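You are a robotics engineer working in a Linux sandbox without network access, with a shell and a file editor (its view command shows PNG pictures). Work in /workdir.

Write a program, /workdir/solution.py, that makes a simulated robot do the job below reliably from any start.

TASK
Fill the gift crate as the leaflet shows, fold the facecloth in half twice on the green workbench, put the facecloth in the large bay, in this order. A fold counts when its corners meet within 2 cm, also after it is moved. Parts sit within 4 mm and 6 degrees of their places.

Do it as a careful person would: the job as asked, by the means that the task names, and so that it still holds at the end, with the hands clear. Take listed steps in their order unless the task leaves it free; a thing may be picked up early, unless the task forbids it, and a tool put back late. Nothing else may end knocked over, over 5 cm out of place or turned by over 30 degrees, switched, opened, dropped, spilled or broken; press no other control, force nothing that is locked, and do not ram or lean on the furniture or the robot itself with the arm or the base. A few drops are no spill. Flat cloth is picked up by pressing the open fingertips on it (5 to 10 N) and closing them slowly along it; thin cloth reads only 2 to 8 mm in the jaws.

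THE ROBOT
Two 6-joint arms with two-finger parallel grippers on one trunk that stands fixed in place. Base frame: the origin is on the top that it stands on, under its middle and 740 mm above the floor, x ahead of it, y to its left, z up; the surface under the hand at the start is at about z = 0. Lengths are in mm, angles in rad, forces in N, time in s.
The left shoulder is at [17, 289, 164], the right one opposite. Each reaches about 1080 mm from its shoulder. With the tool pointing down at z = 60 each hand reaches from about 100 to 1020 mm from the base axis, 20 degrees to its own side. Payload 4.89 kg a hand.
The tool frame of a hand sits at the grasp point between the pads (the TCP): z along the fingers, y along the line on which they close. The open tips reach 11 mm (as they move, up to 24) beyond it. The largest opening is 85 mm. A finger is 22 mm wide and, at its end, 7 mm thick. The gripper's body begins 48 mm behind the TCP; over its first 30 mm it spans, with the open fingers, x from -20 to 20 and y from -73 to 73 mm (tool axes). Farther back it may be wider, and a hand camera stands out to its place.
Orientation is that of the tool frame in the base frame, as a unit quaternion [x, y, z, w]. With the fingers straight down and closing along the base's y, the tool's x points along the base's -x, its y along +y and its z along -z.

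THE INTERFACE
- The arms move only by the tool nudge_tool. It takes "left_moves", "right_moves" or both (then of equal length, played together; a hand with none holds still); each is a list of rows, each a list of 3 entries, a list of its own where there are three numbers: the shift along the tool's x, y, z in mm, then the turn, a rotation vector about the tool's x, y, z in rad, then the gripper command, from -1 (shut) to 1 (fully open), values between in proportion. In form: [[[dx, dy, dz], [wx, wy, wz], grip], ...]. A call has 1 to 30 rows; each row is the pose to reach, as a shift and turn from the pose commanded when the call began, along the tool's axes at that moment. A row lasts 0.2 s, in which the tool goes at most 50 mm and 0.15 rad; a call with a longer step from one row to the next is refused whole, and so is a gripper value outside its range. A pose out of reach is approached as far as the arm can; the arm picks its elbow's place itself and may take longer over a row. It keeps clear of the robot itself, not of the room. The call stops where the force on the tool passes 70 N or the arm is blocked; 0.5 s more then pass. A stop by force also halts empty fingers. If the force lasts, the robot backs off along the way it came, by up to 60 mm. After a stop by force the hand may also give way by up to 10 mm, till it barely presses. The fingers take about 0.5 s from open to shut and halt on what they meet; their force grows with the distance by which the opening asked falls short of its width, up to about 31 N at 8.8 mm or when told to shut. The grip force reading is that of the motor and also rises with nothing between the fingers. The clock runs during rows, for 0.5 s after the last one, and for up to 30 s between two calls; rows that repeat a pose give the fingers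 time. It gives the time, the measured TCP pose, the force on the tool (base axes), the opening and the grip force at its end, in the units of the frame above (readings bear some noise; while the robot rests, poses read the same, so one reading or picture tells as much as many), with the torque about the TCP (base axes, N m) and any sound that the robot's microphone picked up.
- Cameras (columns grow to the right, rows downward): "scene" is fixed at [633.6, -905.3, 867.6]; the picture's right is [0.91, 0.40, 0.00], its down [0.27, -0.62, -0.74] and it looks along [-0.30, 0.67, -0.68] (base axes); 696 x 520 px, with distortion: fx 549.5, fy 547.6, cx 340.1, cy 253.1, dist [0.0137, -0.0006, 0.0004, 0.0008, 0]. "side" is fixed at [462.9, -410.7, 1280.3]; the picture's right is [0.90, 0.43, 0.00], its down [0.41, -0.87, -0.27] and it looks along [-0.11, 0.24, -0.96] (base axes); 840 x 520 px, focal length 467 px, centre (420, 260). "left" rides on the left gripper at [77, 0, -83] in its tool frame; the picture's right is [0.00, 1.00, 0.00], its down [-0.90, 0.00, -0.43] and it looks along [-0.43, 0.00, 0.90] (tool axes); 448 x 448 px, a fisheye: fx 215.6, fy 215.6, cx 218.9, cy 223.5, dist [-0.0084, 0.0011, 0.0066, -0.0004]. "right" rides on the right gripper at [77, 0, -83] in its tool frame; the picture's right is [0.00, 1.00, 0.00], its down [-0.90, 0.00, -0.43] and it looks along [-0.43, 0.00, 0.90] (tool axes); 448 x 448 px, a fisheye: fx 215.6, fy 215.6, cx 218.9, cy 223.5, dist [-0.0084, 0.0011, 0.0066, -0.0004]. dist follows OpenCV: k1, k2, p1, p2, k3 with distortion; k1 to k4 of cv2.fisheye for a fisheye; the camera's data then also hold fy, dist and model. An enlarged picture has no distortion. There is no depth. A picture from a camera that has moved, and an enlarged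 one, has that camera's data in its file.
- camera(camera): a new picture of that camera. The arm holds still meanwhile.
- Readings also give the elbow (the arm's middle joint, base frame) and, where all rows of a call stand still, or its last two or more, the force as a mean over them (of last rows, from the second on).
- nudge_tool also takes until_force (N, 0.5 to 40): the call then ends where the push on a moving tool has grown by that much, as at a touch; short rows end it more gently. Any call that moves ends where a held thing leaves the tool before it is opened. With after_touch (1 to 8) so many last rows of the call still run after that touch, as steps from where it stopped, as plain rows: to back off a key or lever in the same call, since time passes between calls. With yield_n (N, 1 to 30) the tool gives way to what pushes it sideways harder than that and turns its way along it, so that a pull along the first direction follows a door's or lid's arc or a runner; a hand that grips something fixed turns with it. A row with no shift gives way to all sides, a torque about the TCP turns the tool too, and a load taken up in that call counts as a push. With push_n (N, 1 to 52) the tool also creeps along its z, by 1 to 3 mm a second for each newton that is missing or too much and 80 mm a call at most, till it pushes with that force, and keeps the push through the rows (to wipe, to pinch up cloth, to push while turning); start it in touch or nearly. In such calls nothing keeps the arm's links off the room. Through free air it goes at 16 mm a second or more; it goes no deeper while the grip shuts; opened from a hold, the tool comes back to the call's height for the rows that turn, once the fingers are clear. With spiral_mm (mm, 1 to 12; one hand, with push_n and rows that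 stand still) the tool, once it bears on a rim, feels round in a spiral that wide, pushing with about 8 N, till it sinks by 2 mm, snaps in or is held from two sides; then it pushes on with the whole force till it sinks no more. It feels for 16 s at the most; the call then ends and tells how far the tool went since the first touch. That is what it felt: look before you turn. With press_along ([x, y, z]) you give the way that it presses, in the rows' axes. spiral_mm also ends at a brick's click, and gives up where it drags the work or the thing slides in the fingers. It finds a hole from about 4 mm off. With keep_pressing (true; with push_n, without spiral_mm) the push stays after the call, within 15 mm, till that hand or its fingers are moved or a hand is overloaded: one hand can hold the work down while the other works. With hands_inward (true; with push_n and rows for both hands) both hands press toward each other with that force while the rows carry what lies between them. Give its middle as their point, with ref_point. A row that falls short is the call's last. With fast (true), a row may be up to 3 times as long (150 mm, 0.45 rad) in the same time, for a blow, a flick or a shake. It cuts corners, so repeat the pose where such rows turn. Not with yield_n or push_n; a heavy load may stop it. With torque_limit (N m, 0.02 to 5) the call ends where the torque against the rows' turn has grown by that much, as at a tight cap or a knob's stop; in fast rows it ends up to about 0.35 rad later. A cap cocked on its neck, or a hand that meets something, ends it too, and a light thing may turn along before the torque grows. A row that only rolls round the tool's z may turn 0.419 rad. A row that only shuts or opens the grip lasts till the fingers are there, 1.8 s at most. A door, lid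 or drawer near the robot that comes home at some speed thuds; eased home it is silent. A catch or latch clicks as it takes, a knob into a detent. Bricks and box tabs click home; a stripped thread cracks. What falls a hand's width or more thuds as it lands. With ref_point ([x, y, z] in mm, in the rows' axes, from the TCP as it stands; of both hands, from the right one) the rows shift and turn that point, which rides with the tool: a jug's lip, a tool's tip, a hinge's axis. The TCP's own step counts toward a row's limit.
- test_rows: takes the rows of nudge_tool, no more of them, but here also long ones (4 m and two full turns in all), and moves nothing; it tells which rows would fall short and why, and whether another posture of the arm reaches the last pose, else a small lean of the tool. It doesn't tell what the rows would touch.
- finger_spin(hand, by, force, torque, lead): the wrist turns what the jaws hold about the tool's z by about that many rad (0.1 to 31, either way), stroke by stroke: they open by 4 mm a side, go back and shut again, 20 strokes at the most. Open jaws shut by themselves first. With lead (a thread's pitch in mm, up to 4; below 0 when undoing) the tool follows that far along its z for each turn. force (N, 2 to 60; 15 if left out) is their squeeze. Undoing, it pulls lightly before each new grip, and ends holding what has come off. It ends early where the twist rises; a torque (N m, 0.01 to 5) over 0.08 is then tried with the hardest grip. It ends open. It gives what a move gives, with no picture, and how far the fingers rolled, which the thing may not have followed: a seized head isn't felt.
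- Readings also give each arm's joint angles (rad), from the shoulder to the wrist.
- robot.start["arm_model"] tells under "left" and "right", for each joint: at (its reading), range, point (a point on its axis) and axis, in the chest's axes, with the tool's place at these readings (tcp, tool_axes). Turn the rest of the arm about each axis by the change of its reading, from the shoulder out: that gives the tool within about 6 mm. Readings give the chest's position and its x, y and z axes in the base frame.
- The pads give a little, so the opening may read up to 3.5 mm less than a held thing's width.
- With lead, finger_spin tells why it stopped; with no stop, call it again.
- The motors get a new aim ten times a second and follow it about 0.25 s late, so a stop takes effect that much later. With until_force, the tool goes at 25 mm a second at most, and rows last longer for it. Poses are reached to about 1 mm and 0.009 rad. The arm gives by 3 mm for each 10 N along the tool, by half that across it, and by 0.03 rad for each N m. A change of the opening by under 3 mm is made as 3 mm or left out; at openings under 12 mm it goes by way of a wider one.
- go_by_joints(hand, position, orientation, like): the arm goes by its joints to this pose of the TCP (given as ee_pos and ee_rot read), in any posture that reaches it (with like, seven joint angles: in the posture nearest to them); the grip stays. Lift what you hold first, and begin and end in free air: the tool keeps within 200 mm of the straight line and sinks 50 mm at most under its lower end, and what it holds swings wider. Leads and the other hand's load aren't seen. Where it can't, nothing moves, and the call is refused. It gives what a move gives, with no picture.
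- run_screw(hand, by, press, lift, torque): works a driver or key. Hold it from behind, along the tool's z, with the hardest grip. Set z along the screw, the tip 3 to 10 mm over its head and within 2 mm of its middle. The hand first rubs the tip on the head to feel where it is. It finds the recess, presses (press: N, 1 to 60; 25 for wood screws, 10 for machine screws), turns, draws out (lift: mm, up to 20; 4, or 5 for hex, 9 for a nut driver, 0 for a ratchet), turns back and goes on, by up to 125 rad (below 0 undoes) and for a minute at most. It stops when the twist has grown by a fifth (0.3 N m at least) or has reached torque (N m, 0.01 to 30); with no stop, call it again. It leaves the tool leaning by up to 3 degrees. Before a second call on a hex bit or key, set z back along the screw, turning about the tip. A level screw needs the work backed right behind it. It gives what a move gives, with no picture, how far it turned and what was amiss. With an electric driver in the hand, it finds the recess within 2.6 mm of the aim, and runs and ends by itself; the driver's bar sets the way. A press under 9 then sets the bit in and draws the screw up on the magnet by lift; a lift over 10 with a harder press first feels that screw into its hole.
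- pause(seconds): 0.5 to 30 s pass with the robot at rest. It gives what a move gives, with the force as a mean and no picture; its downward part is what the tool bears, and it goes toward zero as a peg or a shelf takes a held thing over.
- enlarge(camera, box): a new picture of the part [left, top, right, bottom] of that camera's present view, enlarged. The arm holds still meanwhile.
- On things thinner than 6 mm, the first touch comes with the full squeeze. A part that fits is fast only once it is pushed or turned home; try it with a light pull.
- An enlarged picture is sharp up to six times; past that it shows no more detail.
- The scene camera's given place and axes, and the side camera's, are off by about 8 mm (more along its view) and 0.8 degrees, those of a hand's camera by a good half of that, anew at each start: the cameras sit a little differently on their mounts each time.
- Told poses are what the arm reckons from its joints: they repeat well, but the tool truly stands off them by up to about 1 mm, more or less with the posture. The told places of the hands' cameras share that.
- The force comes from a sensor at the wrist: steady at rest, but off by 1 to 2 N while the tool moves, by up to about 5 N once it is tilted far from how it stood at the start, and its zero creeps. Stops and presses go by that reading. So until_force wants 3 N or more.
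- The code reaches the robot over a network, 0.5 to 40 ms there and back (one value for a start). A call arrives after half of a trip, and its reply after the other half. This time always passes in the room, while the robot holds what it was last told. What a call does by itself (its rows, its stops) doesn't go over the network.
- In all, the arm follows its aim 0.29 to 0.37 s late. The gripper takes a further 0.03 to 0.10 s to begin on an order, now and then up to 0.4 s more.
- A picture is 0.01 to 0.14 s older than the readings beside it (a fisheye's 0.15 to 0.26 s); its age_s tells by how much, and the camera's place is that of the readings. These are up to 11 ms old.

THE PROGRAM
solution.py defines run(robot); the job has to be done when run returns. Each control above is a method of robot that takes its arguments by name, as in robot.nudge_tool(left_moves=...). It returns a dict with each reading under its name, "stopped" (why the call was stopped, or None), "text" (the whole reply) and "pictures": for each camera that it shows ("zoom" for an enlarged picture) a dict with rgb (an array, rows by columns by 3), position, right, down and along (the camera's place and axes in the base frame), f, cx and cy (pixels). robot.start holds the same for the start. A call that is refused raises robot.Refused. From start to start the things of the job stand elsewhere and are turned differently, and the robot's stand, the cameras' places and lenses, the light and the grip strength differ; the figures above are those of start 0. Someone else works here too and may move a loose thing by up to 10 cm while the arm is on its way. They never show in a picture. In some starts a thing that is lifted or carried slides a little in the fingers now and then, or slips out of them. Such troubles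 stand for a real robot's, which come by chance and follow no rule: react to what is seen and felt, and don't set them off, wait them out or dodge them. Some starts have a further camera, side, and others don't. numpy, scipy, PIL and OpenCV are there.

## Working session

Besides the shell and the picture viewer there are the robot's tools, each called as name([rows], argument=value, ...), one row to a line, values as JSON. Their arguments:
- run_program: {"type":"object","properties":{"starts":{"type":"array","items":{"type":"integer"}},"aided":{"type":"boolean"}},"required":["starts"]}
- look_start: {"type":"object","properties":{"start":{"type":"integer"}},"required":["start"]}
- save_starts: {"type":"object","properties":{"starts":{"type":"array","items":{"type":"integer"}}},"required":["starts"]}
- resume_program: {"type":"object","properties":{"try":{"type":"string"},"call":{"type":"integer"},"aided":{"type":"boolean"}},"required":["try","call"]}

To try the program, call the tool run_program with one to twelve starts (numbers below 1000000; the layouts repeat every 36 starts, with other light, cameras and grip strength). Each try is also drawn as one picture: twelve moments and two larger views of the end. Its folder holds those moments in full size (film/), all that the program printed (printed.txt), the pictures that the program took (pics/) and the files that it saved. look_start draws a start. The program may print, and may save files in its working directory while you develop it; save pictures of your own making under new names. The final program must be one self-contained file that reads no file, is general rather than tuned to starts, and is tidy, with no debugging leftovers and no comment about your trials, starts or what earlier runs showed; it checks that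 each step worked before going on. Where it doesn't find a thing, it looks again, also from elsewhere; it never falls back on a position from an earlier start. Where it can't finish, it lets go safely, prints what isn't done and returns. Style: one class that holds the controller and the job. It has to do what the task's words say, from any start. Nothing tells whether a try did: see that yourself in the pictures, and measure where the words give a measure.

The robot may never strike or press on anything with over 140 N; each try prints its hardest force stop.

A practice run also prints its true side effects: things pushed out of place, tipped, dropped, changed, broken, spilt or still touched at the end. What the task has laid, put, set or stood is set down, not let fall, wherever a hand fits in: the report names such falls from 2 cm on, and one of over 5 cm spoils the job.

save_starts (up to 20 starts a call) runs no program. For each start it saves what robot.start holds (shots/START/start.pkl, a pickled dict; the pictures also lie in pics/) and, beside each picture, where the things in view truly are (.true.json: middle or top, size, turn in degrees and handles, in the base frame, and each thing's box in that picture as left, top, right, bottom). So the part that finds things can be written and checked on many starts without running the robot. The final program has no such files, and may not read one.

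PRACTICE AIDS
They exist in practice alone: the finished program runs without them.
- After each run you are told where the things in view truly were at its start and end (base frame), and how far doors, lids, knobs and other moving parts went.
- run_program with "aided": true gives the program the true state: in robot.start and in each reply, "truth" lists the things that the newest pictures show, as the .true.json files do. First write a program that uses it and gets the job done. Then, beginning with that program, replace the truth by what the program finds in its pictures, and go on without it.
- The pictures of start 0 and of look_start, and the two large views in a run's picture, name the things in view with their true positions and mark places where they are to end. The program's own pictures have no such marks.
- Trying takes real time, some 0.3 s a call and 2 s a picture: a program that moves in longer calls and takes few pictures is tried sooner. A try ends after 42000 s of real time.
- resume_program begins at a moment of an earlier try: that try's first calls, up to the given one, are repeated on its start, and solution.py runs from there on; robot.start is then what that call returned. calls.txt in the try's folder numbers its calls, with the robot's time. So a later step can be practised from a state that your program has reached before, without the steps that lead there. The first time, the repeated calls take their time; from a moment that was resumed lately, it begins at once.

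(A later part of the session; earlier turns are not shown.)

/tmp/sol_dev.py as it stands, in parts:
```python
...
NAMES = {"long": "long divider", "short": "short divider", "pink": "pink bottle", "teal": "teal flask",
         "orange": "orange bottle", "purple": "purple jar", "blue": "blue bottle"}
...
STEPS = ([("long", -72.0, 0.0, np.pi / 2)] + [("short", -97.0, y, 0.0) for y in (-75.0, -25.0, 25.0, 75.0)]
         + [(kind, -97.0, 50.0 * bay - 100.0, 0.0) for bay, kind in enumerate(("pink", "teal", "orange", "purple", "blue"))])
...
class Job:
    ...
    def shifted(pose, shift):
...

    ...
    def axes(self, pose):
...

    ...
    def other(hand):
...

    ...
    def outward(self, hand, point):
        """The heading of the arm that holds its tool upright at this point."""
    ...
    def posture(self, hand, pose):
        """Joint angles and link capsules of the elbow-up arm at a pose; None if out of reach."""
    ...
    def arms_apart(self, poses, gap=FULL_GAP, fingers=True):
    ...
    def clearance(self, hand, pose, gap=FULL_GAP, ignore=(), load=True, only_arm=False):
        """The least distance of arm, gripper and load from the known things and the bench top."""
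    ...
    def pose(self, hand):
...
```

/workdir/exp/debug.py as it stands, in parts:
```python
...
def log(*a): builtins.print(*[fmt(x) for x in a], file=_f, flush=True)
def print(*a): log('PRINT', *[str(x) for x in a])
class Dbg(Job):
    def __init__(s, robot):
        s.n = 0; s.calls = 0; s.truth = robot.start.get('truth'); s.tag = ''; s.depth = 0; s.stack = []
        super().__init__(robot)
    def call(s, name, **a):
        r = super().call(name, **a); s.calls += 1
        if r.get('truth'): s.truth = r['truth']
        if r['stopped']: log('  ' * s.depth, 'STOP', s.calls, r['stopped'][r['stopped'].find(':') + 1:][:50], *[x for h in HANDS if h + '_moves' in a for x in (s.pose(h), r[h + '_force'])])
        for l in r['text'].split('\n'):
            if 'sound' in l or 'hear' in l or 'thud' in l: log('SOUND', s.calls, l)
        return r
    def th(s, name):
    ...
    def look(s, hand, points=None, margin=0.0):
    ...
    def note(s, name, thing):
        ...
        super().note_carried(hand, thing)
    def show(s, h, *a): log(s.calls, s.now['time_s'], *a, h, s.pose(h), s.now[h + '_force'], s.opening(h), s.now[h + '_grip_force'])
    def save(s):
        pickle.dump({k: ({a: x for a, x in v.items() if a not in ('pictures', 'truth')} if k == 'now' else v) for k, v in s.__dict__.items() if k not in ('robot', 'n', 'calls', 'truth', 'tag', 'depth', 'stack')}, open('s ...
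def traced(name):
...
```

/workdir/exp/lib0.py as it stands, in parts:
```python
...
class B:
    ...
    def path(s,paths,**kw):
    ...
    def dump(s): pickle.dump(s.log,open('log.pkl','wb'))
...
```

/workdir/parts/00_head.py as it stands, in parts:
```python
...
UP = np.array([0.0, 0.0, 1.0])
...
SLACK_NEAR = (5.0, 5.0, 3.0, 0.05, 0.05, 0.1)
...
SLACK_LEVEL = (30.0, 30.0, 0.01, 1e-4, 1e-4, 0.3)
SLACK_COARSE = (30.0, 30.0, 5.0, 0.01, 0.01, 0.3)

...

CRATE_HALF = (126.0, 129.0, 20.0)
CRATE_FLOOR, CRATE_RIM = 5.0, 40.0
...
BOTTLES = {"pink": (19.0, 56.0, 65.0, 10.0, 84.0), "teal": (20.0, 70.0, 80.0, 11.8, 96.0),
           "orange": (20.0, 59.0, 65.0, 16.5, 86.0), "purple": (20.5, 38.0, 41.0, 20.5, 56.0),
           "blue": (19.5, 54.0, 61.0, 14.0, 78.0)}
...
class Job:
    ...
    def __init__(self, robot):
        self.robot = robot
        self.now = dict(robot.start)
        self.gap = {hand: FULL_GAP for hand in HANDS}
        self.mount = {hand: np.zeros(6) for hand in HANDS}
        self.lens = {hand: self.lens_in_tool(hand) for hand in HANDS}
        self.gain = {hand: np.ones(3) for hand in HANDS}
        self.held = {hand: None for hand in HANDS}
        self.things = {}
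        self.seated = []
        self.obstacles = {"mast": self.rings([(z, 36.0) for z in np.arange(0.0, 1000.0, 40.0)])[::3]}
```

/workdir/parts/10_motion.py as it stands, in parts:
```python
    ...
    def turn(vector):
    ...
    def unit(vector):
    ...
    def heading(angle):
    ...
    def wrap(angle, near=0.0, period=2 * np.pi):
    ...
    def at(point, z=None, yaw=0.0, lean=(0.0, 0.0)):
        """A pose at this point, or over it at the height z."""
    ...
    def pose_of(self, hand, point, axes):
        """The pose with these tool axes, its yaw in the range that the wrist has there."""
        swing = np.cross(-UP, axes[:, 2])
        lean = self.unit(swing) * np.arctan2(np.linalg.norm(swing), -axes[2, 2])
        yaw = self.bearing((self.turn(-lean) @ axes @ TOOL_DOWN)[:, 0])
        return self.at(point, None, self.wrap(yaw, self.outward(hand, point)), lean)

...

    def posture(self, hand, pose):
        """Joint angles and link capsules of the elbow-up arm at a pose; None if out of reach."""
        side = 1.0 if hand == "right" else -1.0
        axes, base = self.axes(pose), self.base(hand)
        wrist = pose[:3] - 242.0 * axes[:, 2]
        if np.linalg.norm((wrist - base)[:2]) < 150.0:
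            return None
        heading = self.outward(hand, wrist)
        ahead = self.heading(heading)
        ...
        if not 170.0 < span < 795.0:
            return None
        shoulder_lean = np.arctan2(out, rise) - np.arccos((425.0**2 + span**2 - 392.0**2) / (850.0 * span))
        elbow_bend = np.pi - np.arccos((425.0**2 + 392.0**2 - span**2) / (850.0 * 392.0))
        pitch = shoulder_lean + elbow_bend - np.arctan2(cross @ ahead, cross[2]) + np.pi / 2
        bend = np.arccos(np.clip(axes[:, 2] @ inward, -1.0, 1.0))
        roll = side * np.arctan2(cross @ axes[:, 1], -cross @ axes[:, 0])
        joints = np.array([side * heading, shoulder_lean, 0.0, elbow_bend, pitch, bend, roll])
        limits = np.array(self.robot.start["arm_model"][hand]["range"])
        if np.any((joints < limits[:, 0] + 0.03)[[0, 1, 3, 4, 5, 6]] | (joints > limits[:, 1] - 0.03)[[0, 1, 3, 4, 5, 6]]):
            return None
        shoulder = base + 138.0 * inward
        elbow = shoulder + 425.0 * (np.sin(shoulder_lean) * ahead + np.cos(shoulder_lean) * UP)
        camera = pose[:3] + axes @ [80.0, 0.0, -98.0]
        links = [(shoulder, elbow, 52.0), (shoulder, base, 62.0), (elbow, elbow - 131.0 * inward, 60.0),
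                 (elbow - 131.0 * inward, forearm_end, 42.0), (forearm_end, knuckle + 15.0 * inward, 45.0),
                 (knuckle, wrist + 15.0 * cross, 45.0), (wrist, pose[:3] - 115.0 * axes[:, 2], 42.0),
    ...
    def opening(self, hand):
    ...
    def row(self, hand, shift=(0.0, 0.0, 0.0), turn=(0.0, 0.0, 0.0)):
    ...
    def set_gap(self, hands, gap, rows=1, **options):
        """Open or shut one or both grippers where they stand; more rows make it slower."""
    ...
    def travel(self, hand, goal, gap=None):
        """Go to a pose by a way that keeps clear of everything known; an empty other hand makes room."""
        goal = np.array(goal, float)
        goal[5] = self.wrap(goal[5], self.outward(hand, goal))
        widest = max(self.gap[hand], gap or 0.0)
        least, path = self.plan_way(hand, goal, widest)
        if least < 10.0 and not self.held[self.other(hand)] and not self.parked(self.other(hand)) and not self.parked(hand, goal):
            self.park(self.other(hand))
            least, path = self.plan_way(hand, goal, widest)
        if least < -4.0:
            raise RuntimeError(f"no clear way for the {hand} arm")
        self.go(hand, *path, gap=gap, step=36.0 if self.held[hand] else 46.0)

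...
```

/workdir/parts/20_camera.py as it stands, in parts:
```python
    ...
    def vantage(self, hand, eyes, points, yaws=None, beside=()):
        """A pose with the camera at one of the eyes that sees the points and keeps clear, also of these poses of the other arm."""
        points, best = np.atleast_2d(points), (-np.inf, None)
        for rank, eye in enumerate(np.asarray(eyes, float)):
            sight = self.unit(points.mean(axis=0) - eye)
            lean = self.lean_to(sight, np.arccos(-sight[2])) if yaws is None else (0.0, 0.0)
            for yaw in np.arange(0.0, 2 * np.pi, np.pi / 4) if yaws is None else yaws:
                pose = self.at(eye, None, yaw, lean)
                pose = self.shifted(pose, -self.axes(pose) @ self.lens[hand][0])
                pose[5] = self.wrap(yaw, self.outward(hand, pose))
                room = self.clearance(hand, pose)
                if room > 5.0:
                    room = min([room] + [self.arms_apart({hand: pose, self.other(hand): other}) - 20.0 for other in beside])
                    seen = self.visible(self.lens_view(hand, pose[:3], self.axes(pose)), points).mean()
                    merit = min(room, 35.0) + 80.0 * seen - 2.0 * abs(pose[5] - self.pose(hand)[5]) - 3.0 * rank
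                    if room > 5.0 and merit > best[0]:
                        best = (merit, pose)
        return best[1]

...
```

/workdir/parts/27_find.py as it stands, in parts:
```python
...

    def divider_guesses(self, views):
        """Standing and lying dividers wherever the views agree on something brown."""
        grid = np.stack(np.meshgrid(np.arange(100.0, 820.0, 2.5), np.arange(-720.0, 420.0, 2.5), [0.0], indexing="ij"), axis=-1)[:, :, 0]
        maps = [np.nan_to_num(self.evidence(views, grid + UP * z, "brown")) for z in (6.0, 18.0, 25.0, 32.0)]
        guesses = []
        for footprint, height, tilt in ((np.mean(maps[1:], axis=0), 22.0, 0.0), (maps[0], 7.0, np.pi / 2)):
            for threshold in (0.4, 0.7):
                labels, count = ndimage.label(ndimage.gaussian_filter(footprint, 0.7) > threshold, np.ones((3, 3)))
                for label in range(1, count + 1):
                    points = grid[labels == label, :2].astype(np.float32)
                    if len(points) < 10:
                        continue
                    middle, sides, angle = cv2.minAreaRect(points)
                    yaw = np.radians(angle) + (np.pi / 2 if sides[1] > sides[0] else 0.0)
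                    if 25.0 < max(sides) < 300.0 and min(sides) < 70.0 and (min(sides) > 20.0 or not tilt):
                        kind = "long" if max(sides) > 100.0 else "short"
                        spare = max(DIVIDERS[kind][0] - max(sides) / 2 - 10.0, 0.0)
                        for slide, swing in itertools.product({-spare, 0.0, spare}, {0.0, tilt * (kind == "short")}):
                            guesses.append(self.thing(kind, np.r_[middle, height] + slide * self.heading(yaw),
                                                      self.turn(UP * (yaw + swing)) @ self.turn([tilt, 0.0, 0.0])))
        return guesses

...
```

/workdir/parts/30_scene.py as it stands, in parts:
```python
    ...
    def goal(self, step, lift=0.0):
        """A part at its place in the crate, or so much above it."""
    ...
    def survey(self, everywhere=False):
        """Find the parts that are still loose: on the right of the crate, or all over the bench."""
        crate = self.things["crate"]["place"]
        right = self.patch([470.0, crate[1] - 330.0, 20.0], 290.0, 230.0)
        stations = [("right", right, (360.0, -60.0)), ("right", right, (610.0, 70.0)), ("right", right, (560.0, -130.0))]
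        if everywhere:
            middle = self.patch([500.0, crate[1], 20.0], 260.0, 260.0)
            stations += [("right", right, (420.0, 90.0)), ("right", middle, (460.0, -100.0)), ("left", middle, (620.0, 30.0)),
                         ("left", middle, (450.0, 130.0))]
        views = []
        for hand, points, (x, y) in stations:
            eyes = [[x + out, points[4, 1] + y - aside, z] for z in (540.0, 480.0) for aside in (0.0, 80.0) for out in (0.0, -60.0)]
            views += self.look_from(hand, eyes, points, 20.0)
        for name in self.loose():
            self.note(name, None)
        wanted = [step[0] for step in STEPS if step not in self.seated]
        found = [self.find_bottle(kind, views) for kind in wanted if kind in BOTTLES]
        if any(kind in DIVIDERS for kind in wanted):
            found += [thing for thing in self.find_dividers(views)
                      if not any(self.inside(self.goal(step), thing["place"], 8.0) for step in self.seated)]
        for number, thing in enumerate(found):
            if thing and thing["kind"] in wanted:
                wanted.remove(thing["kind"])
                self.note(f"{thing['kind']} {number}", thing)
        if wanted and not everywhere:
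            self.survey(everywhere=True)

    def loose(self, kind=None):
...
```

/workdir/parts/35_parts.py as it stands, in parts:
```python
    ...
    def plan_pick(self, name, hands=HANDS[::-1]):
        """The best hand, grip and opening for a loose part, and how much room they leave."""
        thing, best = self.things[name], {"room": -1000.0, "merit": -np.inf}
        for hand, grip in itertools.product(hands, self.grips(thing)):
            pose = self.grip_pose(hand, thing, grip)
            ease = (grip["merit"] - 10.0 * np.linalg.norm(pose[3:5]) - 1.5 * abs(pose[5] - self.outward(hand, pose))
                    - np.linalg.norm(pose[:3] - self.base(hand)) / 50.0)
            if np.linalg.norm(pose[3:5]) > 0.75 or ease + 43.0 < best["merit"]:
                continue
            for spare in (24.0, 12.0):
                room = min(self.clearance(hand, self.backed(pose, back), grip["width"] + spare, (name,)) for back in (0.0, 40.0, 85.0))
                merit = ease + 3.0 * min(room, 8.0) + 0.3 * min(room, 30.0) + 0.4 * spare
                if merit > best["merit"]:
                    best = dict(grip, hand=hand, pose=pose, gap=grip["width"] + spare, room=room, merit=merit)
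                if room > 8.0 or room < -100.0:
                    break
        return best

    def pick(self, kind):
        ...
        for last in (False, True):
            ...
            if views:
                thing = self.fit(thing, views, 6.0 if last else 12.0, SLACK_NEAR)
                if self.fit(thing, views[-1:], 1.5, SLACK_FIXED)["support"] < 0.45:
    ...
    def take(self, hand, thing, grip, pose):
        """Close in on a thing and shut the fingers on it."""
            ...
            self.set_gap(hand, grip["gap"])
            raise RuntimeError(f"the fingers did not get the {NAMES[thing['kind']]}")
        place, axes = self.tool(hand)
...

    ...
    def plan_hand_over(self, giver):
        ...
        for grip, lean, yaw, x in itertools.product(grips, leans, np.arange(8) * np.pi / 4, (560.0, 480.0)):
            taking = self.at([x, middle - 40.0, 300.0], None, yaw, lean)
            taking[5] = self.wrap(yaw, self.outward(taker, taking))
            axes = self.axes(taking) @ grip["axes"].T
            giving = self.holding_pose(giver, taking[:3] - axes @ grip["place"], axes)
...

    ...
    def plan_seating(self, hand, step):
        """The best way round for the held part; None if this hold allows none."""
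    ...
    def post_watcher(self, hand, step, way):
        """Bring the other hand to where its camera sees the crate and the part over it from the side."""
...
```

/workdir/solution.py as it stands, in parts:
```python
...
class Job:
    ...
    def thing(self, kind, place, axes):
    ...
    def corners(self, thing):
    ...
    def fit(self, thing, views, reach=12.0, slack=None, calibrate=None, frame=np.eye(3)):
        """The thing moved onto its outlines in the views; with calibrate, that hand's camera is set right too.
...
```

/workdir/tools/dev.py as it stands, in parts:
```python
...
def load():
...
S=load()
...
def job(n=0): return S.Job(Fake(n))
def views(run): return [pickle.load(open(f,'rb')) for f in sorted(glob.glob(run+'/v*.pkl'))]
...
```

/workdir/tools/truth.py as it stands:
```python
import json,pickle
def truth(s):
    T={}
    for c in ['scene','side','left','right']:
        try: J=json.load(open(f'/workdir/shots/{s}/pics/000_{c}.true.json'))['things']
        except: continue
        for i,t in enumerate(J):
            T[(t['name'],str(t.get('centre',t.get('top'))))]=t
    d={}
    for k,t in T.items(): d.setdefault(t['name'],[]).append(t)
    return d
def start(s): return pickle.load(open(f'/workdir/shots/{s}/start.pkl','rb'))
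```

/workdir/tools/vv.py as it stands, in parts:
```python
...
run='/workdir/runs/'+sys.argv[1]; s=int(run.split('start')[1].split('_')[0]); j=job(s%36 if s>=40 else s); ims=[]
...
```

```bash
cd /workdir && grep -A28 "fill call.*blue" runs/011_start4/log.txt | cut -c1-210 | grep -v "crate crate"; echo; grep -A14 "fill call.*purple" runs/011_start12/log.txt | cut -c1-220| grep -v "crate crate"; echo; grep -B16 "no longer" runs/011_start5/log.txt | cut -c1-200 | grep -v "crate crate"; grep "note.*short" runs/011_start5/log.txt | head -8 | cut -c1-200
```

```text
> fill call 321 t 426.5 ['blue', -97.0, 100.0, 0.0]
  > pick call 321 t 426.5 blue
    > make_room call 321 t 426.5 ['blue 4']
     note v126 blue 4 blue@[598.6, -262.0, 45.3] z[-0.011, 0.011, 1.0] yaw1.1 sup0.95 TRUE [600.0, -260.0, 47.0] yaw 180.0 tilt 0
     note v127 blue 4 blue@[598.9, -260.7, 47.4] z[-0.005, 0.012, 1.0] yaw0.8 sup0.67 TRUE [600.0, -260.0, 47.0] yaw 180.0 tilt 0
    > take call 325 t 432.8 right blue@[598.9, -260.7, 47.4] z[-0.005, 0.012, 1.0] yaw0.8 sup0.67 .. [598.64, -260.18, 93.21, -0.01, -0.01, 0.01]
     STOP 330  the force on the tool passed its limit at 90 N (t [599.1, -260.5, 109.4, -0.02, -0.0, 0.01] [-0.1, 0.3, 4.5]
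PRINT Trying again: the right arm was stopped: stopped in row 4 (right hand): the force on the tool passed its limit at 90 N (the readings are from after the stop); the commanded pose is now the measured one
  > seat call 331 t 441.6 right ['blue', -97.0, 100.0, 0.0] 1
PRINT Trying again: the blue bottle slipped out of the fingers
  > pick call 333 t 448.2 blue
    > survey call 333 t 448.2
       note v130 blue 0 blue@[600.9, -268.2, 52.8] z[-0.02, -0.007, 1.0] yaw-15.4 sup0.91 TRUE [600.0, -263.0, 47.0] yaw 179.0 tilt 0
    > make_room call 339 t 456.7 ['blue 0']
     note v131 blue 0 blue@[598.5, -265.3, 46.6] z[-0.018, 0.01, 1.0] yaw-15.4 sup0.95 TRUE [600.0, -263.0, 47.0] yaw 179.0 tilt 0
     note v132 blue 0 blue@[598.5, -264.4, 47.4] z[-0.009, 0.015, 1.0] yaw-15.8 sup0.71 TRUE [600.0, -263.0, 47.0] yaw 179.0 tilt 0
    > take call 343 t 465.1 right blue@[598.5, -264.4, 47.4] z[-0.009, 0.015, 1.0] yaw-15.8 sup0.71 .. [598.09, -263.76, 93.15, -0.01, -0.01, 0.12]
    = right
  > seat call 349 t 474.1 right ['blue', -97.0, 100.0, 0.0] 1
     carried v136 blue@[454.1, 158.6, 142.6] z[-0.015, 0.009, 1.0] yaw65.8 sup0.66 moved [-2.59, 1.28, -1.85] gap 27.1 TRUE [456.0, 159.0, 144.0] yaw -99.0 tilt 1
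    > lower call 358 t 483.8 right ['blue', -97.0, 100.0, 0.0] 1 [460.5, 155.9, 130.3, 0.0, -0.01, 1.54]
       STOP 360  the force on the tool changed by as much as was a [460.7, 155.3, 90.4, 0.01, -0.01, 1.54] [-0.6, 0.3, 0.8]
      = True
  > in_place call 362 t 493.1 right ['blue', -97.0, 100.0, 0.0]
    = True
END 366 493.1

> fill call 307 t 449.1 ['purple', -97.0, 50.0, 0.0]
  > pick call 307 t 449.1 purple
    > make_room call 307 t 449.1 ['purple 3']
     note v121 purple 3 purple@[222.1, -421.4, 27.2] z[-0.016, 0.009, 1.0] yaw5.3 sup0.90 TRUE [222.0, -421.0, 28.0] yaw -55.0 tilt 0
     note v122 purple 3 purple@[223.5, -421.6, 26.3] z[-0.013, 0.009, 1.0] yaw5.3 sup0.80 TRUE [222.0, -421.0, 28.0] yaw -55.0 tilt 0
    > take call 311 t 456.3 right purple@[223.5, -421.6, 26.3] z[-0.013, 0.009, 1.0] yaw5.3 sup0.80 .. [229.68, -426.78, 60.37, 0.25, 0.29, -0.69]
PRINT Trying again: the fingers did not get the purple jar
  > pick call 317 t 465.2 purple
    > make_room call 317 t 465.2 ['purple 3']
     note v123 purple 3 purple@[223.3, -421.8, 26.3] z[-0.013, 0.008, 1.0] yaw5.3 sup0.90 TRUE [222.0, -421.0, 28.0] yaw -55.0 tilt 0
     note v124 purple 3 purple@[223.5, -421.9, 26.4] z[-0.013, 0.009, 1.0] yaw5.3 sup0.95 TRUE [222.0, -421.0, 28.0] yaw -55.0 tilt 0
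    > take call 321 t 473.6 right purple@[223.5, -421.9, 26.4] z[-0.013, 0.009, 1.0] yaw5.3 sup0.95 .. [229.69, -427.13, 60.49, 0.25, 0.29, -0.69]
PRINT Trying again: the fingers did not get the purple jar
  > pick call 327 t 482.0 purple
    > make_room call 327 t 482.0 ['purple 3']

    = True
> fill call 99 t 161.6 ['short', -97.0, -75.0, 0.0]
  > pick call 99 t 161.6 short
    > make_room call 99 t 161.6 ['short 8']
     note v40 short 8 short@[515.6, -243.0, 12.0] z[0.033, 0.002, 0.999] yaw89.6 sup0.83 TRUE [517.0, -240.0, 26.0] yaw 90.0 tilt 0
    > survey call 103 t 166.5
       note v44 pink 0 pink@[519.5, -458.7, 18.5] z[0.016, -1.0, -0.0] yaw-179.3 sup0.81 TRUE [522.0, -456.0, 19.0] yaw 2.0 tilt 90
       note v44 teal 1 teal@[377.0, -286.2, 47.6] z[-0.003, 0.007, 1.0] yaw6.8 sup0.87 TRUE [378.0, -285.0, 48.0] yaw 164.0 tilt 0
       note v44 orange 2 orange@[689.4, -453.1, 44.1] z[-0.002, 0.006, 1.0] yaw-3.5 sup0.94 TRUE [691.0, -449.0, 43.0] yaw -2.0 tilt 0
       note v44 purple 3 purple@[350.2, -377.3, 27.4] z[-0.01, 0.002, 1.0] yaw-6.5 sup0.85 TRUE [352.0, -376.0, 28.0] yaw -89.0 tilt 0
       note v44 blue 4 blue@[599.1, -313.5, 46.2] z[0.003, 0.009, 1.0] yaw-7.6 sup0.95 TRUE [600.0, -310.0, 47.0] yaw 180.0 tilt 0
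       note v44 short 5 short@[583.0, -242.9, 21.5] z[-0.028, -0.036, 0.999] yaw89.6 sup0.77 TRUE [583.0, -240.0, 26.0] yaw 90.0 tilt 0
       note v44 short 6 short@[449.9, -242.3, 22.6] z[-0.005, -0.002, 1.0] yaw88.8 sup0.73 TRUE [451.0, -240.0, 26.0] yaw 90.0 tilt 0
       note v44 short 7 short@[648.0, -244.2, 21.3] z[0.078, 0.041, 0.996] yaw86.9 sup0.75 TRUE [649.0, -240.0, 26.0] yaw 90.0 tilt 0
       note v44 short 8 short@[515.1, -242.7, 17.8] z[0.007, -0.004, 1.0] yaw88.9 sup0.70 TRUE [517.0, -240.0, 26.0] yaw 90.0 tilt 0
PRINT Trying again: the short divider is no longer where it was seen
   note v15 short 6 short@[449.6, -241.4, 21.8] z[-0.007, 0.003, 1.0] yaw88.2 sup0.75 TRUE [451.0, -240.0, 26.0] yaw 90.0 tilt 0
   note v15 short 7 short@[647.2, -243.3, 19.8] z[0.075, 0.039, 0.996] yaw85.5 sup0.78 TRUE [649.0, -240.0, 26.0] yaw 90.0 tilt 0
   note v15 short 8 short@[515.9, -242.2, 11.6] z[0.022, 0.008, 1.0] yaw87.9 sup0.62 TRUE [517.0, -240.0, 26.0] yaw 90.0 tilt 0
   note v15 short 9 short@[581.1, -242.9, 17.2] z[0.053, 0.045, 0.998] yaw84.9 sup0.70 TRUE [583.0, -240.0, 26.0] yaw 90.0 tilt 0
     note v40 short 8 short@[515.6, -243.0, 12.0] z[0.033, 0.002, 0.999] yaw89.6 sup0.83 TRUE [517.0, -240.0, 26.0] yaw 90.0 tilt 0
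       note v44 short 5 short@[583.0, -242.9, 21.5] z[-0.028, -0.036, 0.999] yaw89.6 sup0.77 TRUE [583.0, -240.0, 26.0] yaw 90.0 tilt 0
       note v44 short 6 short@[449.9, -242.3, 22.6] z[-0.005, -0.002, 1.0] yaw88.8 sup0.73 TRUE [451.0, -240.0, 26.0] yaw 90.0 tilt 0
       note v44 short 7 short@[648.0, -244.2, 21.3] z[0.078, 0.041, 0.996] yaw86.9 sup0.75 TRUE [649.0, -240.0, 26.0] yaw 90.0 tilt 0
```

```bash
cd /workdir && grep -h "carried" runs/011_start{4,5,12}/log.txt | awk '{split($3,a,"@"); for(i=1;i<=NF;i++) if($i=="gap") print a[1], $(i+1)}' | sort | uniq -c | tr '\n' ';'; ls runs/011_start0/state*; cd tools; cat > t_way.py <<'E'
from dev import *
from scipy.spatial.transform import Rotation
def setpose(j,h,p): j.now[h+'_ee_pos']=p[:3]; j.now[h+'_ee_rot']=Rotation.from_matrix(j.axes(p)).as_quat()
def restore(run,call):
    s=int(run.split('start')[1]); j=job(s%36 if s>=40 else s); j.__dict__.update(pickle.load(open(f'/workdir/runs/{run}/state{call:03d}.pkl','rb'))); return j
def dry(j):
    def go(h,*path,**k): setpose(j,h,path[-1]); print('go',h,len(path),path[-1])
    j.go=go; j.look=lambda *a:None
    o=j.plan_way
    def pw(h,g,gap):
        r=o(h,g,gap); print('plan',h,j.pose(h),g,round(r[0]),[round(j.clearance(h,p)) for p in (j.pose(h),g)], round(j.arms_apart({h:g,j.other(h):j.pose(j.other(h))})))
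        return r
    j.plan_way=pw
if __name__=='__main__':
    j=restore('011_start0',int(sys.argv[1])); dry(j)
    v=views('../runs/011_start0')[-1]; j.now.update(v['now'])
    for n,t in v['things'].items(): j.note(n,t)
    p=j.pose('right'); t=j.things[j.loose('long')[0]]; pl=j.plan_pick(j.loose('long')[0]); setpose(j,'right',pl['pose']); j.set_gap=lambda *a,**k:0; j.move=lambda *a,**k:True; j.now['right_finger_gap']=3.9
    j.take('right',t,pl,pl['pose']); j.note(j.loose('long')[0],None); setpose(j,'right',j.shifted(pl['pose'],[0,0,110]))
    j.post_watcher('right',S.STEPS[0],j.plan_seating('right',S.STEPS[0]))
E
python3 t_way.py 32 2>&1 | tail; python3 vv.py 011_start5 3 1 13 14 15 40 041 41
```

```text
      1 blue 27.1;      1 blue 27.2;      1 long 10.8;      2 long 3.9;      2 long 4.0;      4 long 4.1;      1 orange 32.4;      1 orange 33.1;      1 orange 33.2;      2 pink 19.6;      1 pink 20.0;      1 pink 36.8;      2 purple 40.7;      8 short 3.9;      8 short 4.0;      8 short 4.1;      2 teal 23.9;      1 teal 24.0;runs/011_start0/state000.pkl
runs/011_start0/state003.pkl
runs/011_start0/state014.pkl
runs/011_start0/state017.pkl
runs/011_start0/state029.pkl
runs/011_start0/state032.pkl
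runs/011_start0/state040.pkl
Traceback (most recent call last):
  File "/workdir/tools/t_way.py", line 20, in <module>
    j.post_watcher('right',S.STEPS[0],j.plan_seating('right',S.STEPS[0]))
    ~~~~~~~~~~~~~~^^^^^^^^^^^^^^^^^^^^^^^^^^^^^^^^^^^^^^^^^^^^^^^^^^^^^^^
  File "/tmp/sol_dev.py", line 1140, in post_watcher
    self.travel(watcher, pose, gap=FULL_GAP)
    ~~~~~~~~~~~^^^^^^^^^^^^^^^^^^^^^^^^^^^^^
  File "/tmp/sol_dev.py", line 350, in travel
    raise RuntimeError(f"no clear way for the {hand} arm")
RuntimeError: no clear way for the left arm
(448, 448, 3)
```

View /workdir/view/a.png

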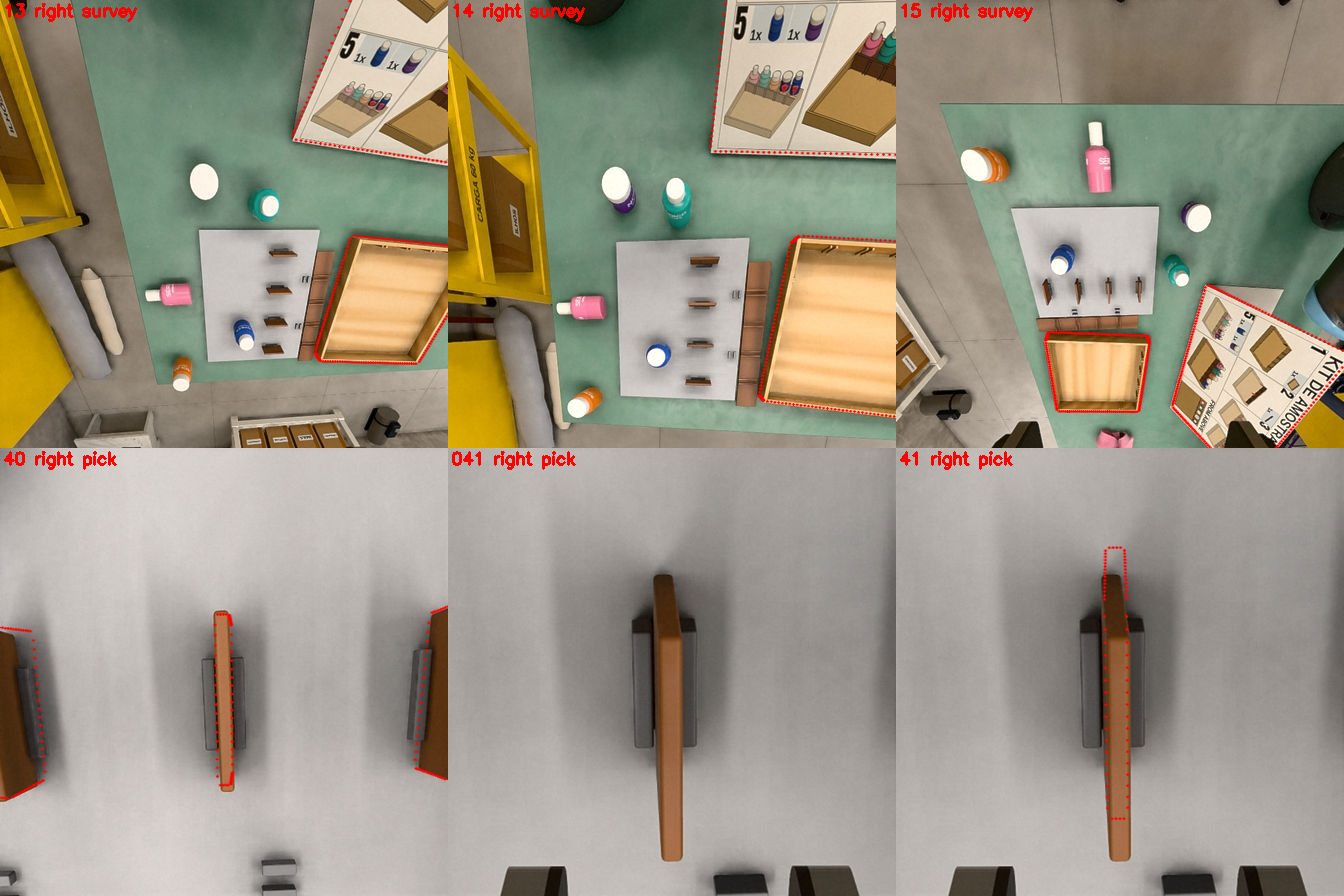

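```bash
cd /workdir && python3 - <<'E'
import re
for p in ('parts/10_motion.py','parts/20_camera.py','parts/90_job.py'):
    s=open(p).read(); s=s.replace('self.robot.start[','self.start['); open(p,'w').write(s)
p='parts/00_head.py'; s=open(p).read()
s=s.replace("        self.now = dict(robot.start)\n","        self.start = robot.start\n        self.now = dict(robot.start)\n")
s=s.replace("SLACK_COARSE =","SLACK_RESTING = (10.0, 10.0, 0.2, 0.002, 0.002, 0.2)\nSLACK_COARSE =")
s=s.replace("CRATE_HALF = (","BOARD_TOP = 8.0\nCRATE_HALF = (")
open(p,'w').write(s)
p='parts/27_find.py'; s=open(p).read()
s=s.replace('''    def divider_guesses(''','''    def settled(self, thing, views, reach):
        """A loose part fitted freely or as resting squarely on the bench or the board, whichever the views bear out."""
        up = thing["axes"][2]
        if thing["kind"] in BOTTLES and abs(up[2]) < 0.7:
            square = self.unit(up * [1.0, 1.0, 0.0])
        else:
            square = np.sign(up) * (np.abs(up) == np.abs(up).max())
        squared = dict(thing, axes=self.turn(np.cross(thing["axes"] @ square, UP)) @ thing["axes"])
        lowest = self.corners(squared)[:, 2].min()
        fits = [self.fit(dict(squared, place=thing["place"] + UP * (z - lowest)), views, reach, SLACK_RESTING)
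                for z in np.linspace(0.0, BOARD_TOP, 3)]
        best = max(fits, key=lambda thing: thing["support"])
        free = max((self.fit(guess, views, reach, SLACK_NEAR) for guess in (thing, best)), key=lambda thing: thing["support"])
        return free if free["support"] > best["support"] + 0.06 and self.corners(free)[:, 2].min() > -3.0 else best

    def divider_guesses(''')
open(p,'w').write(s)
p='parts/30_scene.py'; s=open(p).read()
s=s.replace('''self.note(f"{thing['kind']} {number}", thing)''','''self.note(f"{thing['kind']} {number}", self.settled(thing, views, 8.0))''')
open(p,'w').write(s)
p='parts/35_parts.py'; s=open(p).read()
s=s.replace('thing = self.fit(thing, views, 6.0 if last else 12.0, SLACK_NEAR)','thing = self.settled(thing, views, 8.0 if last else 12.0)')
open(p,'w').write(s)
p='exp/debug.py'; s=open(p).read()
s=s.replace("('robot', 'n',","('robot', 'start', 'n',")
s=s.replace("    def call(s, name","""    @classmethod
    def resume(cls, robot):
        import base64, zlib
        s = cls.__new__(cls); s.__dict__.update(pickle.loads(zlib.decompress(base64.b64decode(STATE))))
        s.robot = robot; s.n = 0; s.truth = robot.start.get('truth'); s.tag = ''; s.depth = 0; s.stack = []
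        s.now.update(robot.start)
        return s
    def call(s, name""",1)
s=s.replace("        super().__init__(robot)\n","        super().__init__(robot)\n        pickle.dump(robot.start, open('start.pkl', 'wb'))\n",1)
open(p,'w').write(s)
E
cat > tools/res.py <<'E'
# res.py run statecall [resumecall]  -> exp/state.py
import sys,pickle,zlib,base64,os,numpy as np
sys.path.insert(0,'/workdir/tools')
from truth import start
run='/workdir/runs/'+sys.argv[1]; st=pickle.load(open(run+'/state%03d.pkl'%int(sys.argv[2]),'rb'))
s0=pickle.load(open(run+'/start.pkl','rb')) if os.path.exists(run+'/start.pkl') else start(int(run.split('start')[1].split('_')[0]))
st['start']={'arm_model':s0['arm_model'],'pictures':{h:dict(s0['pictures'][h],rgb=np.zeros((448,448,3),np.uint8)) for h in ('left','right')}}
st['calls']=int(sys.argv[-1])
open('/workdir/exp/state.py','w').write('\nSTATE = %r\n'%base64.b64encode(zlib.compress(pickle.dumps(st))).decode())
E
cat > tools/build.sh <<'E'
#!/bin/bash
# build.sh [experiment [state]]  -> solution.py
cd /workdir
if [ -n "$1" ]; then cat $(ls parts/*.py | grep -v 99_run) exp/debug.py ${2:+exp/state.py} exp/$1.py > solution.py; else cat parts/*.py > solution.py; fi
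python3 -m py_compile solution.py && wc -l solution.py; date
E
cat > exp/e3.py <<'E'

def run(robot):
    s = Dbg.resume(robot); h = 'right'; s.gap[h] = 0.0
    s.show(h)
    for i in range(10):
        r = s.call('nudge_tool', right_moves=[s.row(h, (0, 0, -4))]); s.show(h, r['stopped'], s.th('blue'))
        if i in (0, 3, 6): s.call('enlarge', camera='left', box=[100, 100, 400, 400]); s.look(h); log([t['centre'] for t in s.th('blue')])
E
sed -n 323,333p runs/011_start4/calls.txt; python3 tools/res.py 011_start4 321 329; tools/build.sh e3 state
```

```text
323 429.4 s enlarge
324 432.8 s nudge_tool
325 432.8 s enlarge
326 434.0 s nudge_tool
327 436.1 s nudge_tool
328 437.6 s nudge_tool
329 438.5 s nudge_tool
330 439.9 s nudge_tool
331 441.6 s nudge_tool
332 444.0 s nudge_tool
333 448.2 s nudge_tool
1486 solution.py
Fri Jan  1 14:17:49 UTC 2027
```

resume_program(try="011_start4", call=329, aided=true)

```text
start 4: the program ran to its end; ended at 448 s after 16 calls; force stops 0; side effects: none; picture: runs/012_start4/film.png
truly, at the start (base frame, mm): pine gift crate middle [554.0, 58.0, 20.0], turned 89.0 degrees; long divider middle [550.0, -133.0, 26.0], turned 180.0 degrees; short divider middle [649.0, -190.0, 26.0], turned 90.0 degrees; short divider middle [583.0, -190.0, 26.0], turned 90.0 degrees; short divider middle [517.0, -190.0, 26.0], turned 90.0 degrees; short divider middle [451.0, -190.0, 26.0], turned 90.0 degrees; pink serum bottle middle [519.0, -402.0, 42.0], turned 133.0 degrees; teal toner flask middle [665.0, -301.0, 56.0], turned 161.0 degrees; orange sun lotion bottle middle [649.0, -413.0, 43.0], turned -71.0 degrees; purple night cream jar middle [316.0, -283.0, 28.0], turned 38.0 degrees; blue cleanser bottle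 middle [600.0, -260.0, 47.0], turned 180.0 degrees; facecloth middle [524.0, 447.0, 25.0], its own corners [[507.0, 374.0, 3.0], [570.0, 452.0, 3.0], [510.0, 599.0, 3.0], [492.0, 371.0, 3.0]], 29% lying open; green workbench top [350.0, 130.0, 0.0], turned 90.0 degrees; large bay top [581.0, 57.0, 5.0], turned 89.0 degrees; board of gift parts middle [550.0, -230.0, 8.0], turned 90.0 degrees; gift set leaflet middle [235.0, 39.0, 133.0], turned 82.0 degrees
truly, at the end (base frame, mm): pine gift crate middle [554.0, 56.0, 20.0], turned 88.0 degrees; long divider middle [482.0, 57.0, 23.0], turned -92.0 degrees; short divider middle [460.0, 132.0, 23.0], turned 178.0 degrees; short divider middle [458.0, 83.0, 23.0], turned -2.0 degrees; short divider middle [456.0, 33.0, 23.0], turned -1.0 degrees; short divider middle [456.0, -17.0, 23.0], turned -1.0 degrees; pink serum bottle middle [454.0, -43.0, 47.0], turned -124.0 degrees; teal toner flask middle [456.0, 9.0, 53.0], turned -120.0 degrees; orange sun lotion bottle middle [458.0, 58.0, 48.0], turned 16.0 degrees; purple night cream jar middle [459.0, 107.0, 33.0], turned 134.0 degrees; blue cleanser bottle middle [599.0, -271.0, 47.0], turned 176.0 degrees; facecloth middle [524.0, 447.0, 25.0], its own corners [[507.0, 374.0, 3.0], [570.0, 452.0, 3.0], [510.0, 599.0, 3.0], [492.0, 371.0, 3.0]], 29% lying open; green workbench top [350.0, 130.0, 0.0], turned 90.0 degrees; large bay top [581.0, 55.0, 5.0], turned 88.0 degrees; board of gift parts middle [550.0, -230.0, 8.0], turned 90.0 degrees
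```

```bash
cd /workdir && cut -c1-200 runs/012_start4/log.txt; ls runs/012_start4/pics; python3 tools/mont.py view/a.png 3 0.8 runs/012_start4/pics/*zoom*.png
```

```text
329 438.5 right [599.4, -260.5, 92.9, -0.01, -0.0, 0.01] [-0.9, 0.4, -0.1] 27.1 22.3
330 439.4 None ['..'] right [599.1, -260.4, 96.6, -0.01, -0.0, 0.01] [-0.4, 0.1, -1.4] 27.1 22.2
[[600.0, -261.0, 51.0]]
333 440.3 None ['..'] right [599.2, -260.4, 100.5, -0.01, -0.0, 0.01] [-0.7, 0.1, -0.4] 27.1 22.6
334 441.2 None ['..'] right [599.2, -260.4, 104.6, -0.01, -0.0, 0.01] [-0.3, 0.0, -0.6] 27.1 22.2
 STOP 335  the held thing left the tool; the commanded pose  [598.3, -260.3, 110.0, -0.02, -0.01, 0.01] [-0.9, -0.2, 0.8]
335 442.8 stopped in row 1 (right hand): the held thing left the tool; the commanded pose is now the measured one ['..'] right [598.3, -260.3, 110.0, -0.02, -0.01, 0.01] [-0.9, -0.2, 0.8] 0.0 19.0
[[599.0, -271.0, 47.0]]
338 443.8 None ['..'] right [598.5, -260.2, 114.1, -0.02, -0.01, 0.01] [-1.0, 0.1, -0.4] 0.0 19.5
339 444.6 None ['..'] right [598.6, -260.2, 118.2, -0.02, -0.01, 0.01] [-0.4, 0.1, -0.2] 0.0 19.1
340 445.5 None ['..'] right [598.6, -260.4, 122.0, -0.02, -0.01, 0.01] [-1.3, 0.4, -0.3] 0.0 19.4
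[[599.0, -271.0, 47.0]]
343 446.5 None ['..'] right [598.5, -260.5, 125.9, -0.02, -0.01, 0.01] [-0.6, 0.1, 0.0] 0.0 19.5
344 447.4 None ['..'] right [598.6, -260.5, 129.9, -0.02, -0.01, 0.01] [-0.8, 0.3, -0.5] 0.0 19.7
345 448.3 None ['..'] right [598.5, -260.3, 133.7, -0.02, -0.01, 0.01] [-0.2, -0.2, -0.7] 0.0 19.6
371_zoom.json
371_zoom.png
372_right.json
372_right.png
376_zoom.json
376_zoom.png
377_right.json
377_right.png
381_zoom.json
381_zoom.png
382_right.json
382_right.png
```

View /workdir/view/a.png

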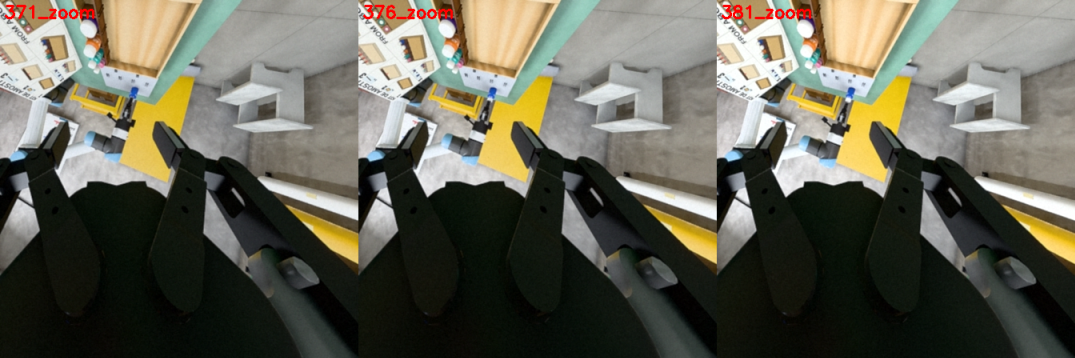

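```bash
cd /workdir/tools; python3 t_way.py 32 2>&1 | grep -E "plan|go"; grep "note.*leaflet" ../runs/011_start0/log.txt | cut -c1-160
```

```text
go right 1 [ 556.74 -241.87   78.63    0.01   -0.02    0.01]
plan left [398.    23.9  527.4   -0.11   0.53  -3.14] [519.73 136.47 254.9   -0.79   0.47  -3.14] -1000 [102, 102] 262
    j.post_watcher('right',S.STEPS[0],j.plan_seating('right',S.STEPS[0]))
   note v1 leaflet leaflet@[217.6, -88.5, -0.3] z[-0.003, -0.001, 1.0] yaw-9.8 sup0.69 TRUE [212.0, -105.0, 133.0] yaw 80.0 tilt 0
   note v7 leaflet leaflet@[208.0, -106.5, 0.0] z[0.0, 0.0, 1.0] yaw-11.2 sup0.70 TRUE [212.0, -105.0, 133.0] yaw 80.0 tilt 0
       note v15 leaflet leaflet@[234.1, -13.1, 0.0] z[0.0, 0.0, 1.0] yaw-13.2 sup0.67
```

```bash
cd /workdir/tools; cat > t_x.py <<'E'
from t_way import *
j=job(0); print(np.array(j.start['arm_model']['left']['range']).T)
a=np.array([398.,23.9,527.4,-0.11,0.53,-3.14]); b=np.array([519.73,136.47,254.9,-0.79,0.47,-3.14])
R=j.start['arm_model']['left']['range']
for p in np.linspace(a,b,6):
    j.start['arm_model']['left']['range']=[[-9,9]]*7
    po=j.posture('left',p); print(p,j.outward('left',p),po and po['joints'])
E
python3 t_x.py; grep -A6 "> slide_leaf" ../runs/011_start0/log.txt | cut -c1-160
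```

```text
[[-2.97 -1.66  0.    0.03 -1.15 -2.97 -3.05]
 [ 2.97  1.95  0.    2.86  4.76  2.97  3.05]]
[398.    23.9  527.4   -0.11   0.53  -3.14] -0.604108760568919 [ 0.45  0.39  0.    0.58  0.53  1.25 -2.76]
[422.35  46.41 472.9   -0.25   0.52  -3.14] -0.5402641498193517 [ 0.35  0.25  0.    0.96  0.78  1.17 -2.88]
[446.69  68.93 418.4   -0.38   0.51  -3.14] -0.47768845660250286 [ 0.25  0.18  0.    1.21  0.95  1.09 -3.  ]
[471.04  91.44 363.9   -0.52   0.49  -3.14] -0.41685241742581985 [ 0.15  0.15  0.    1.4   1.09  1.   -3.13]
[495.38 113.96 309.4   -0.65   0.48  -3.14] -0.358157947831744 [0.06 0.17 0.   1.54 1.19 0.92 3.02]
[519.73 136.47 254.9   -0.79   0.47  -3.14] -0.30192510163966735 [-0.03  0.23  0.    1.64  1.26  0.83  2.87]
  > slide_leaflet call 32 t 61.1 [25.0, 90.0, 0.0]
    > measure_leaflet call 38 t 83.2 left
       note v15 leaflet leaflet@[234.1, -13.1, 0.0] z[0.0, 0.0, 1.0] yaw-13.2 sup0.67
    = True
> fill call 40 t 87.5 ['long', -72.0, 0.0, 1.57]
  > pick call 40 t 87.5 long
    > make_room call 40 t 87.5 ['long 7']
```

```bash
cd /workdir && python3 - <<'E'
p='parts/10_motion.py'; s=open(p).read()
s=s.replace("        return self.at(point, None, self.wrap(yaw, self.outward(hand, point)), lean)","        return self.unwound(hand, self.at(point, None, yaw, lean))")
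s=s.replace('''    def posture(self, hand, pose):''','''    def twist(self, hand, pose):
        """How far the wrist is rolled from the middle of its range, in the sense of the yaw."""
        axes = self.axes(pose)
        cross = np.cross(axes[:, 2], np.cross(UP, self.heading(self.outward(hand, pose[:3] - 242.0 * axes[:, 2]))))
        return -np.arctan2(cross @ axes[:, 1], -cross @ axes[:, 0])

    def unwound(self, hand, pose):
        """The same pose with its yaw changed by whole turns into the range of the wrist."""
        twist = self.twist(hand, pose)
        return self.at(pose, None, self.wrap(pose[5] - twist, self.outward(hand, pose)) + twist, pose[3:5])

    def posture(self, hand, pose):''')
s=s.replace('''        goal = np.array(goal, float)
        goal[5] = self.wrap(goal[5], self.outward(hand, goal))
''','''        goal = self.unwound(hand, goal)
''')
open(p,'w').write(s)
p='parts/20_camera.py'; s=open(p).read()
s=s.replace('''                pose = self.shifted(pose, -self.axes(pose) @ self.lens[hand][0])
                pose[5] = self.wrap(yaw, self.outward(hand, pose))
''','''                pose = self.unwound(hand, self.shifted(pose, -self.axes(pose) @ self.lens[hand][0]))
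''').replace("- 2.0 * abs(pose[5] - self.pose(hand)[5]) - 3.0 * rank","- 2.0 * abs(pose[5] - self.pose(hand)[5]) - abs(self.twist(hand, pose)) - 3.0 * rank")
open(p,'w').write(s)
p='parts/35_parts.py'; s=open(p).read()
s=s.replace("abs(pose[5] - self.outward(hand, pose))","abs(self.twist(hand, pose))")
s=s.replace('''            taking = self.at([x, middle - 40.0, 300.0], None, yaw, lean)
            taking[5] = self.wrap(yaw, self.outward(taker, taking))
''','''            taking = self.unwound(taker, self.at([x, middle - 40.0, 300.0], None, yaw, lean))
''')
s=s.replace('''raise RuntimeError(f"the fingers did not get the {NAMES[thing['kind']]}")''','''raise RuntimeError(f"the fingers did not get the {NAMES[thing['kind']]}")''')
open(p,'w').write(s)
p='exp/debug.py'; s=open(p).read()
s=s.replace("    def show(s, h","""    def set_gap(s, hands, gap, rows=1, **o):
        r = super().set_gap(hands, gap, rows, **o)
        if gap == 0: log('  ' * s.depth, 'shut', *[x for h in ([hands] if isinstance(hands, str) else hands) for x in (s.pose(h), s.opening(h), r[h + '_force'])])
        return r
    def show(s, h""")
open(p,'w').write(s)
E
grep -n "outward" parts/*.py | cut -c1-150; cd tools; python3 t_way.py 32 2>&1 | grep -E "plan|go"; cd ..; tools/build.sh e1
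```

```text
parts/10_motion.py:58:    def outward(self, hand, point):
parts/10_motion.py:67:        cross = np.cross(axes[:, 2], np.cross(UP, self.heading(self.outward(hand, pose[:3] - 242.0 * axes[:, 2]))))
parts/10_motion.py:73:        return self.at(pose, None, self.wrap(pose[5] - twist, self.outward(hand, pose)) + twist, pose[3:5])
parts/10_motion.py:82:        heading = self.outward(hand, wrist)
parts/25_fit.py:87:        """Points along the outline of a solid, in its own frame, with the outward normals in the picture."""
go right 1 [ 556.74 -241.87   78.63    0.01   -0.02    0.01]
plan left [398.    23.9  527.4   -0.11   0.53  -3.14] [603.29  67.71 275.57  -0.79   0.47  -1.57] 95 [102, 95] 223
go left 1 [603.29  67.71 275.57  -0.79   0.47  -1.57]
1498 solution.py
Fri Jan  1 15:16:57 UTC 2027
```

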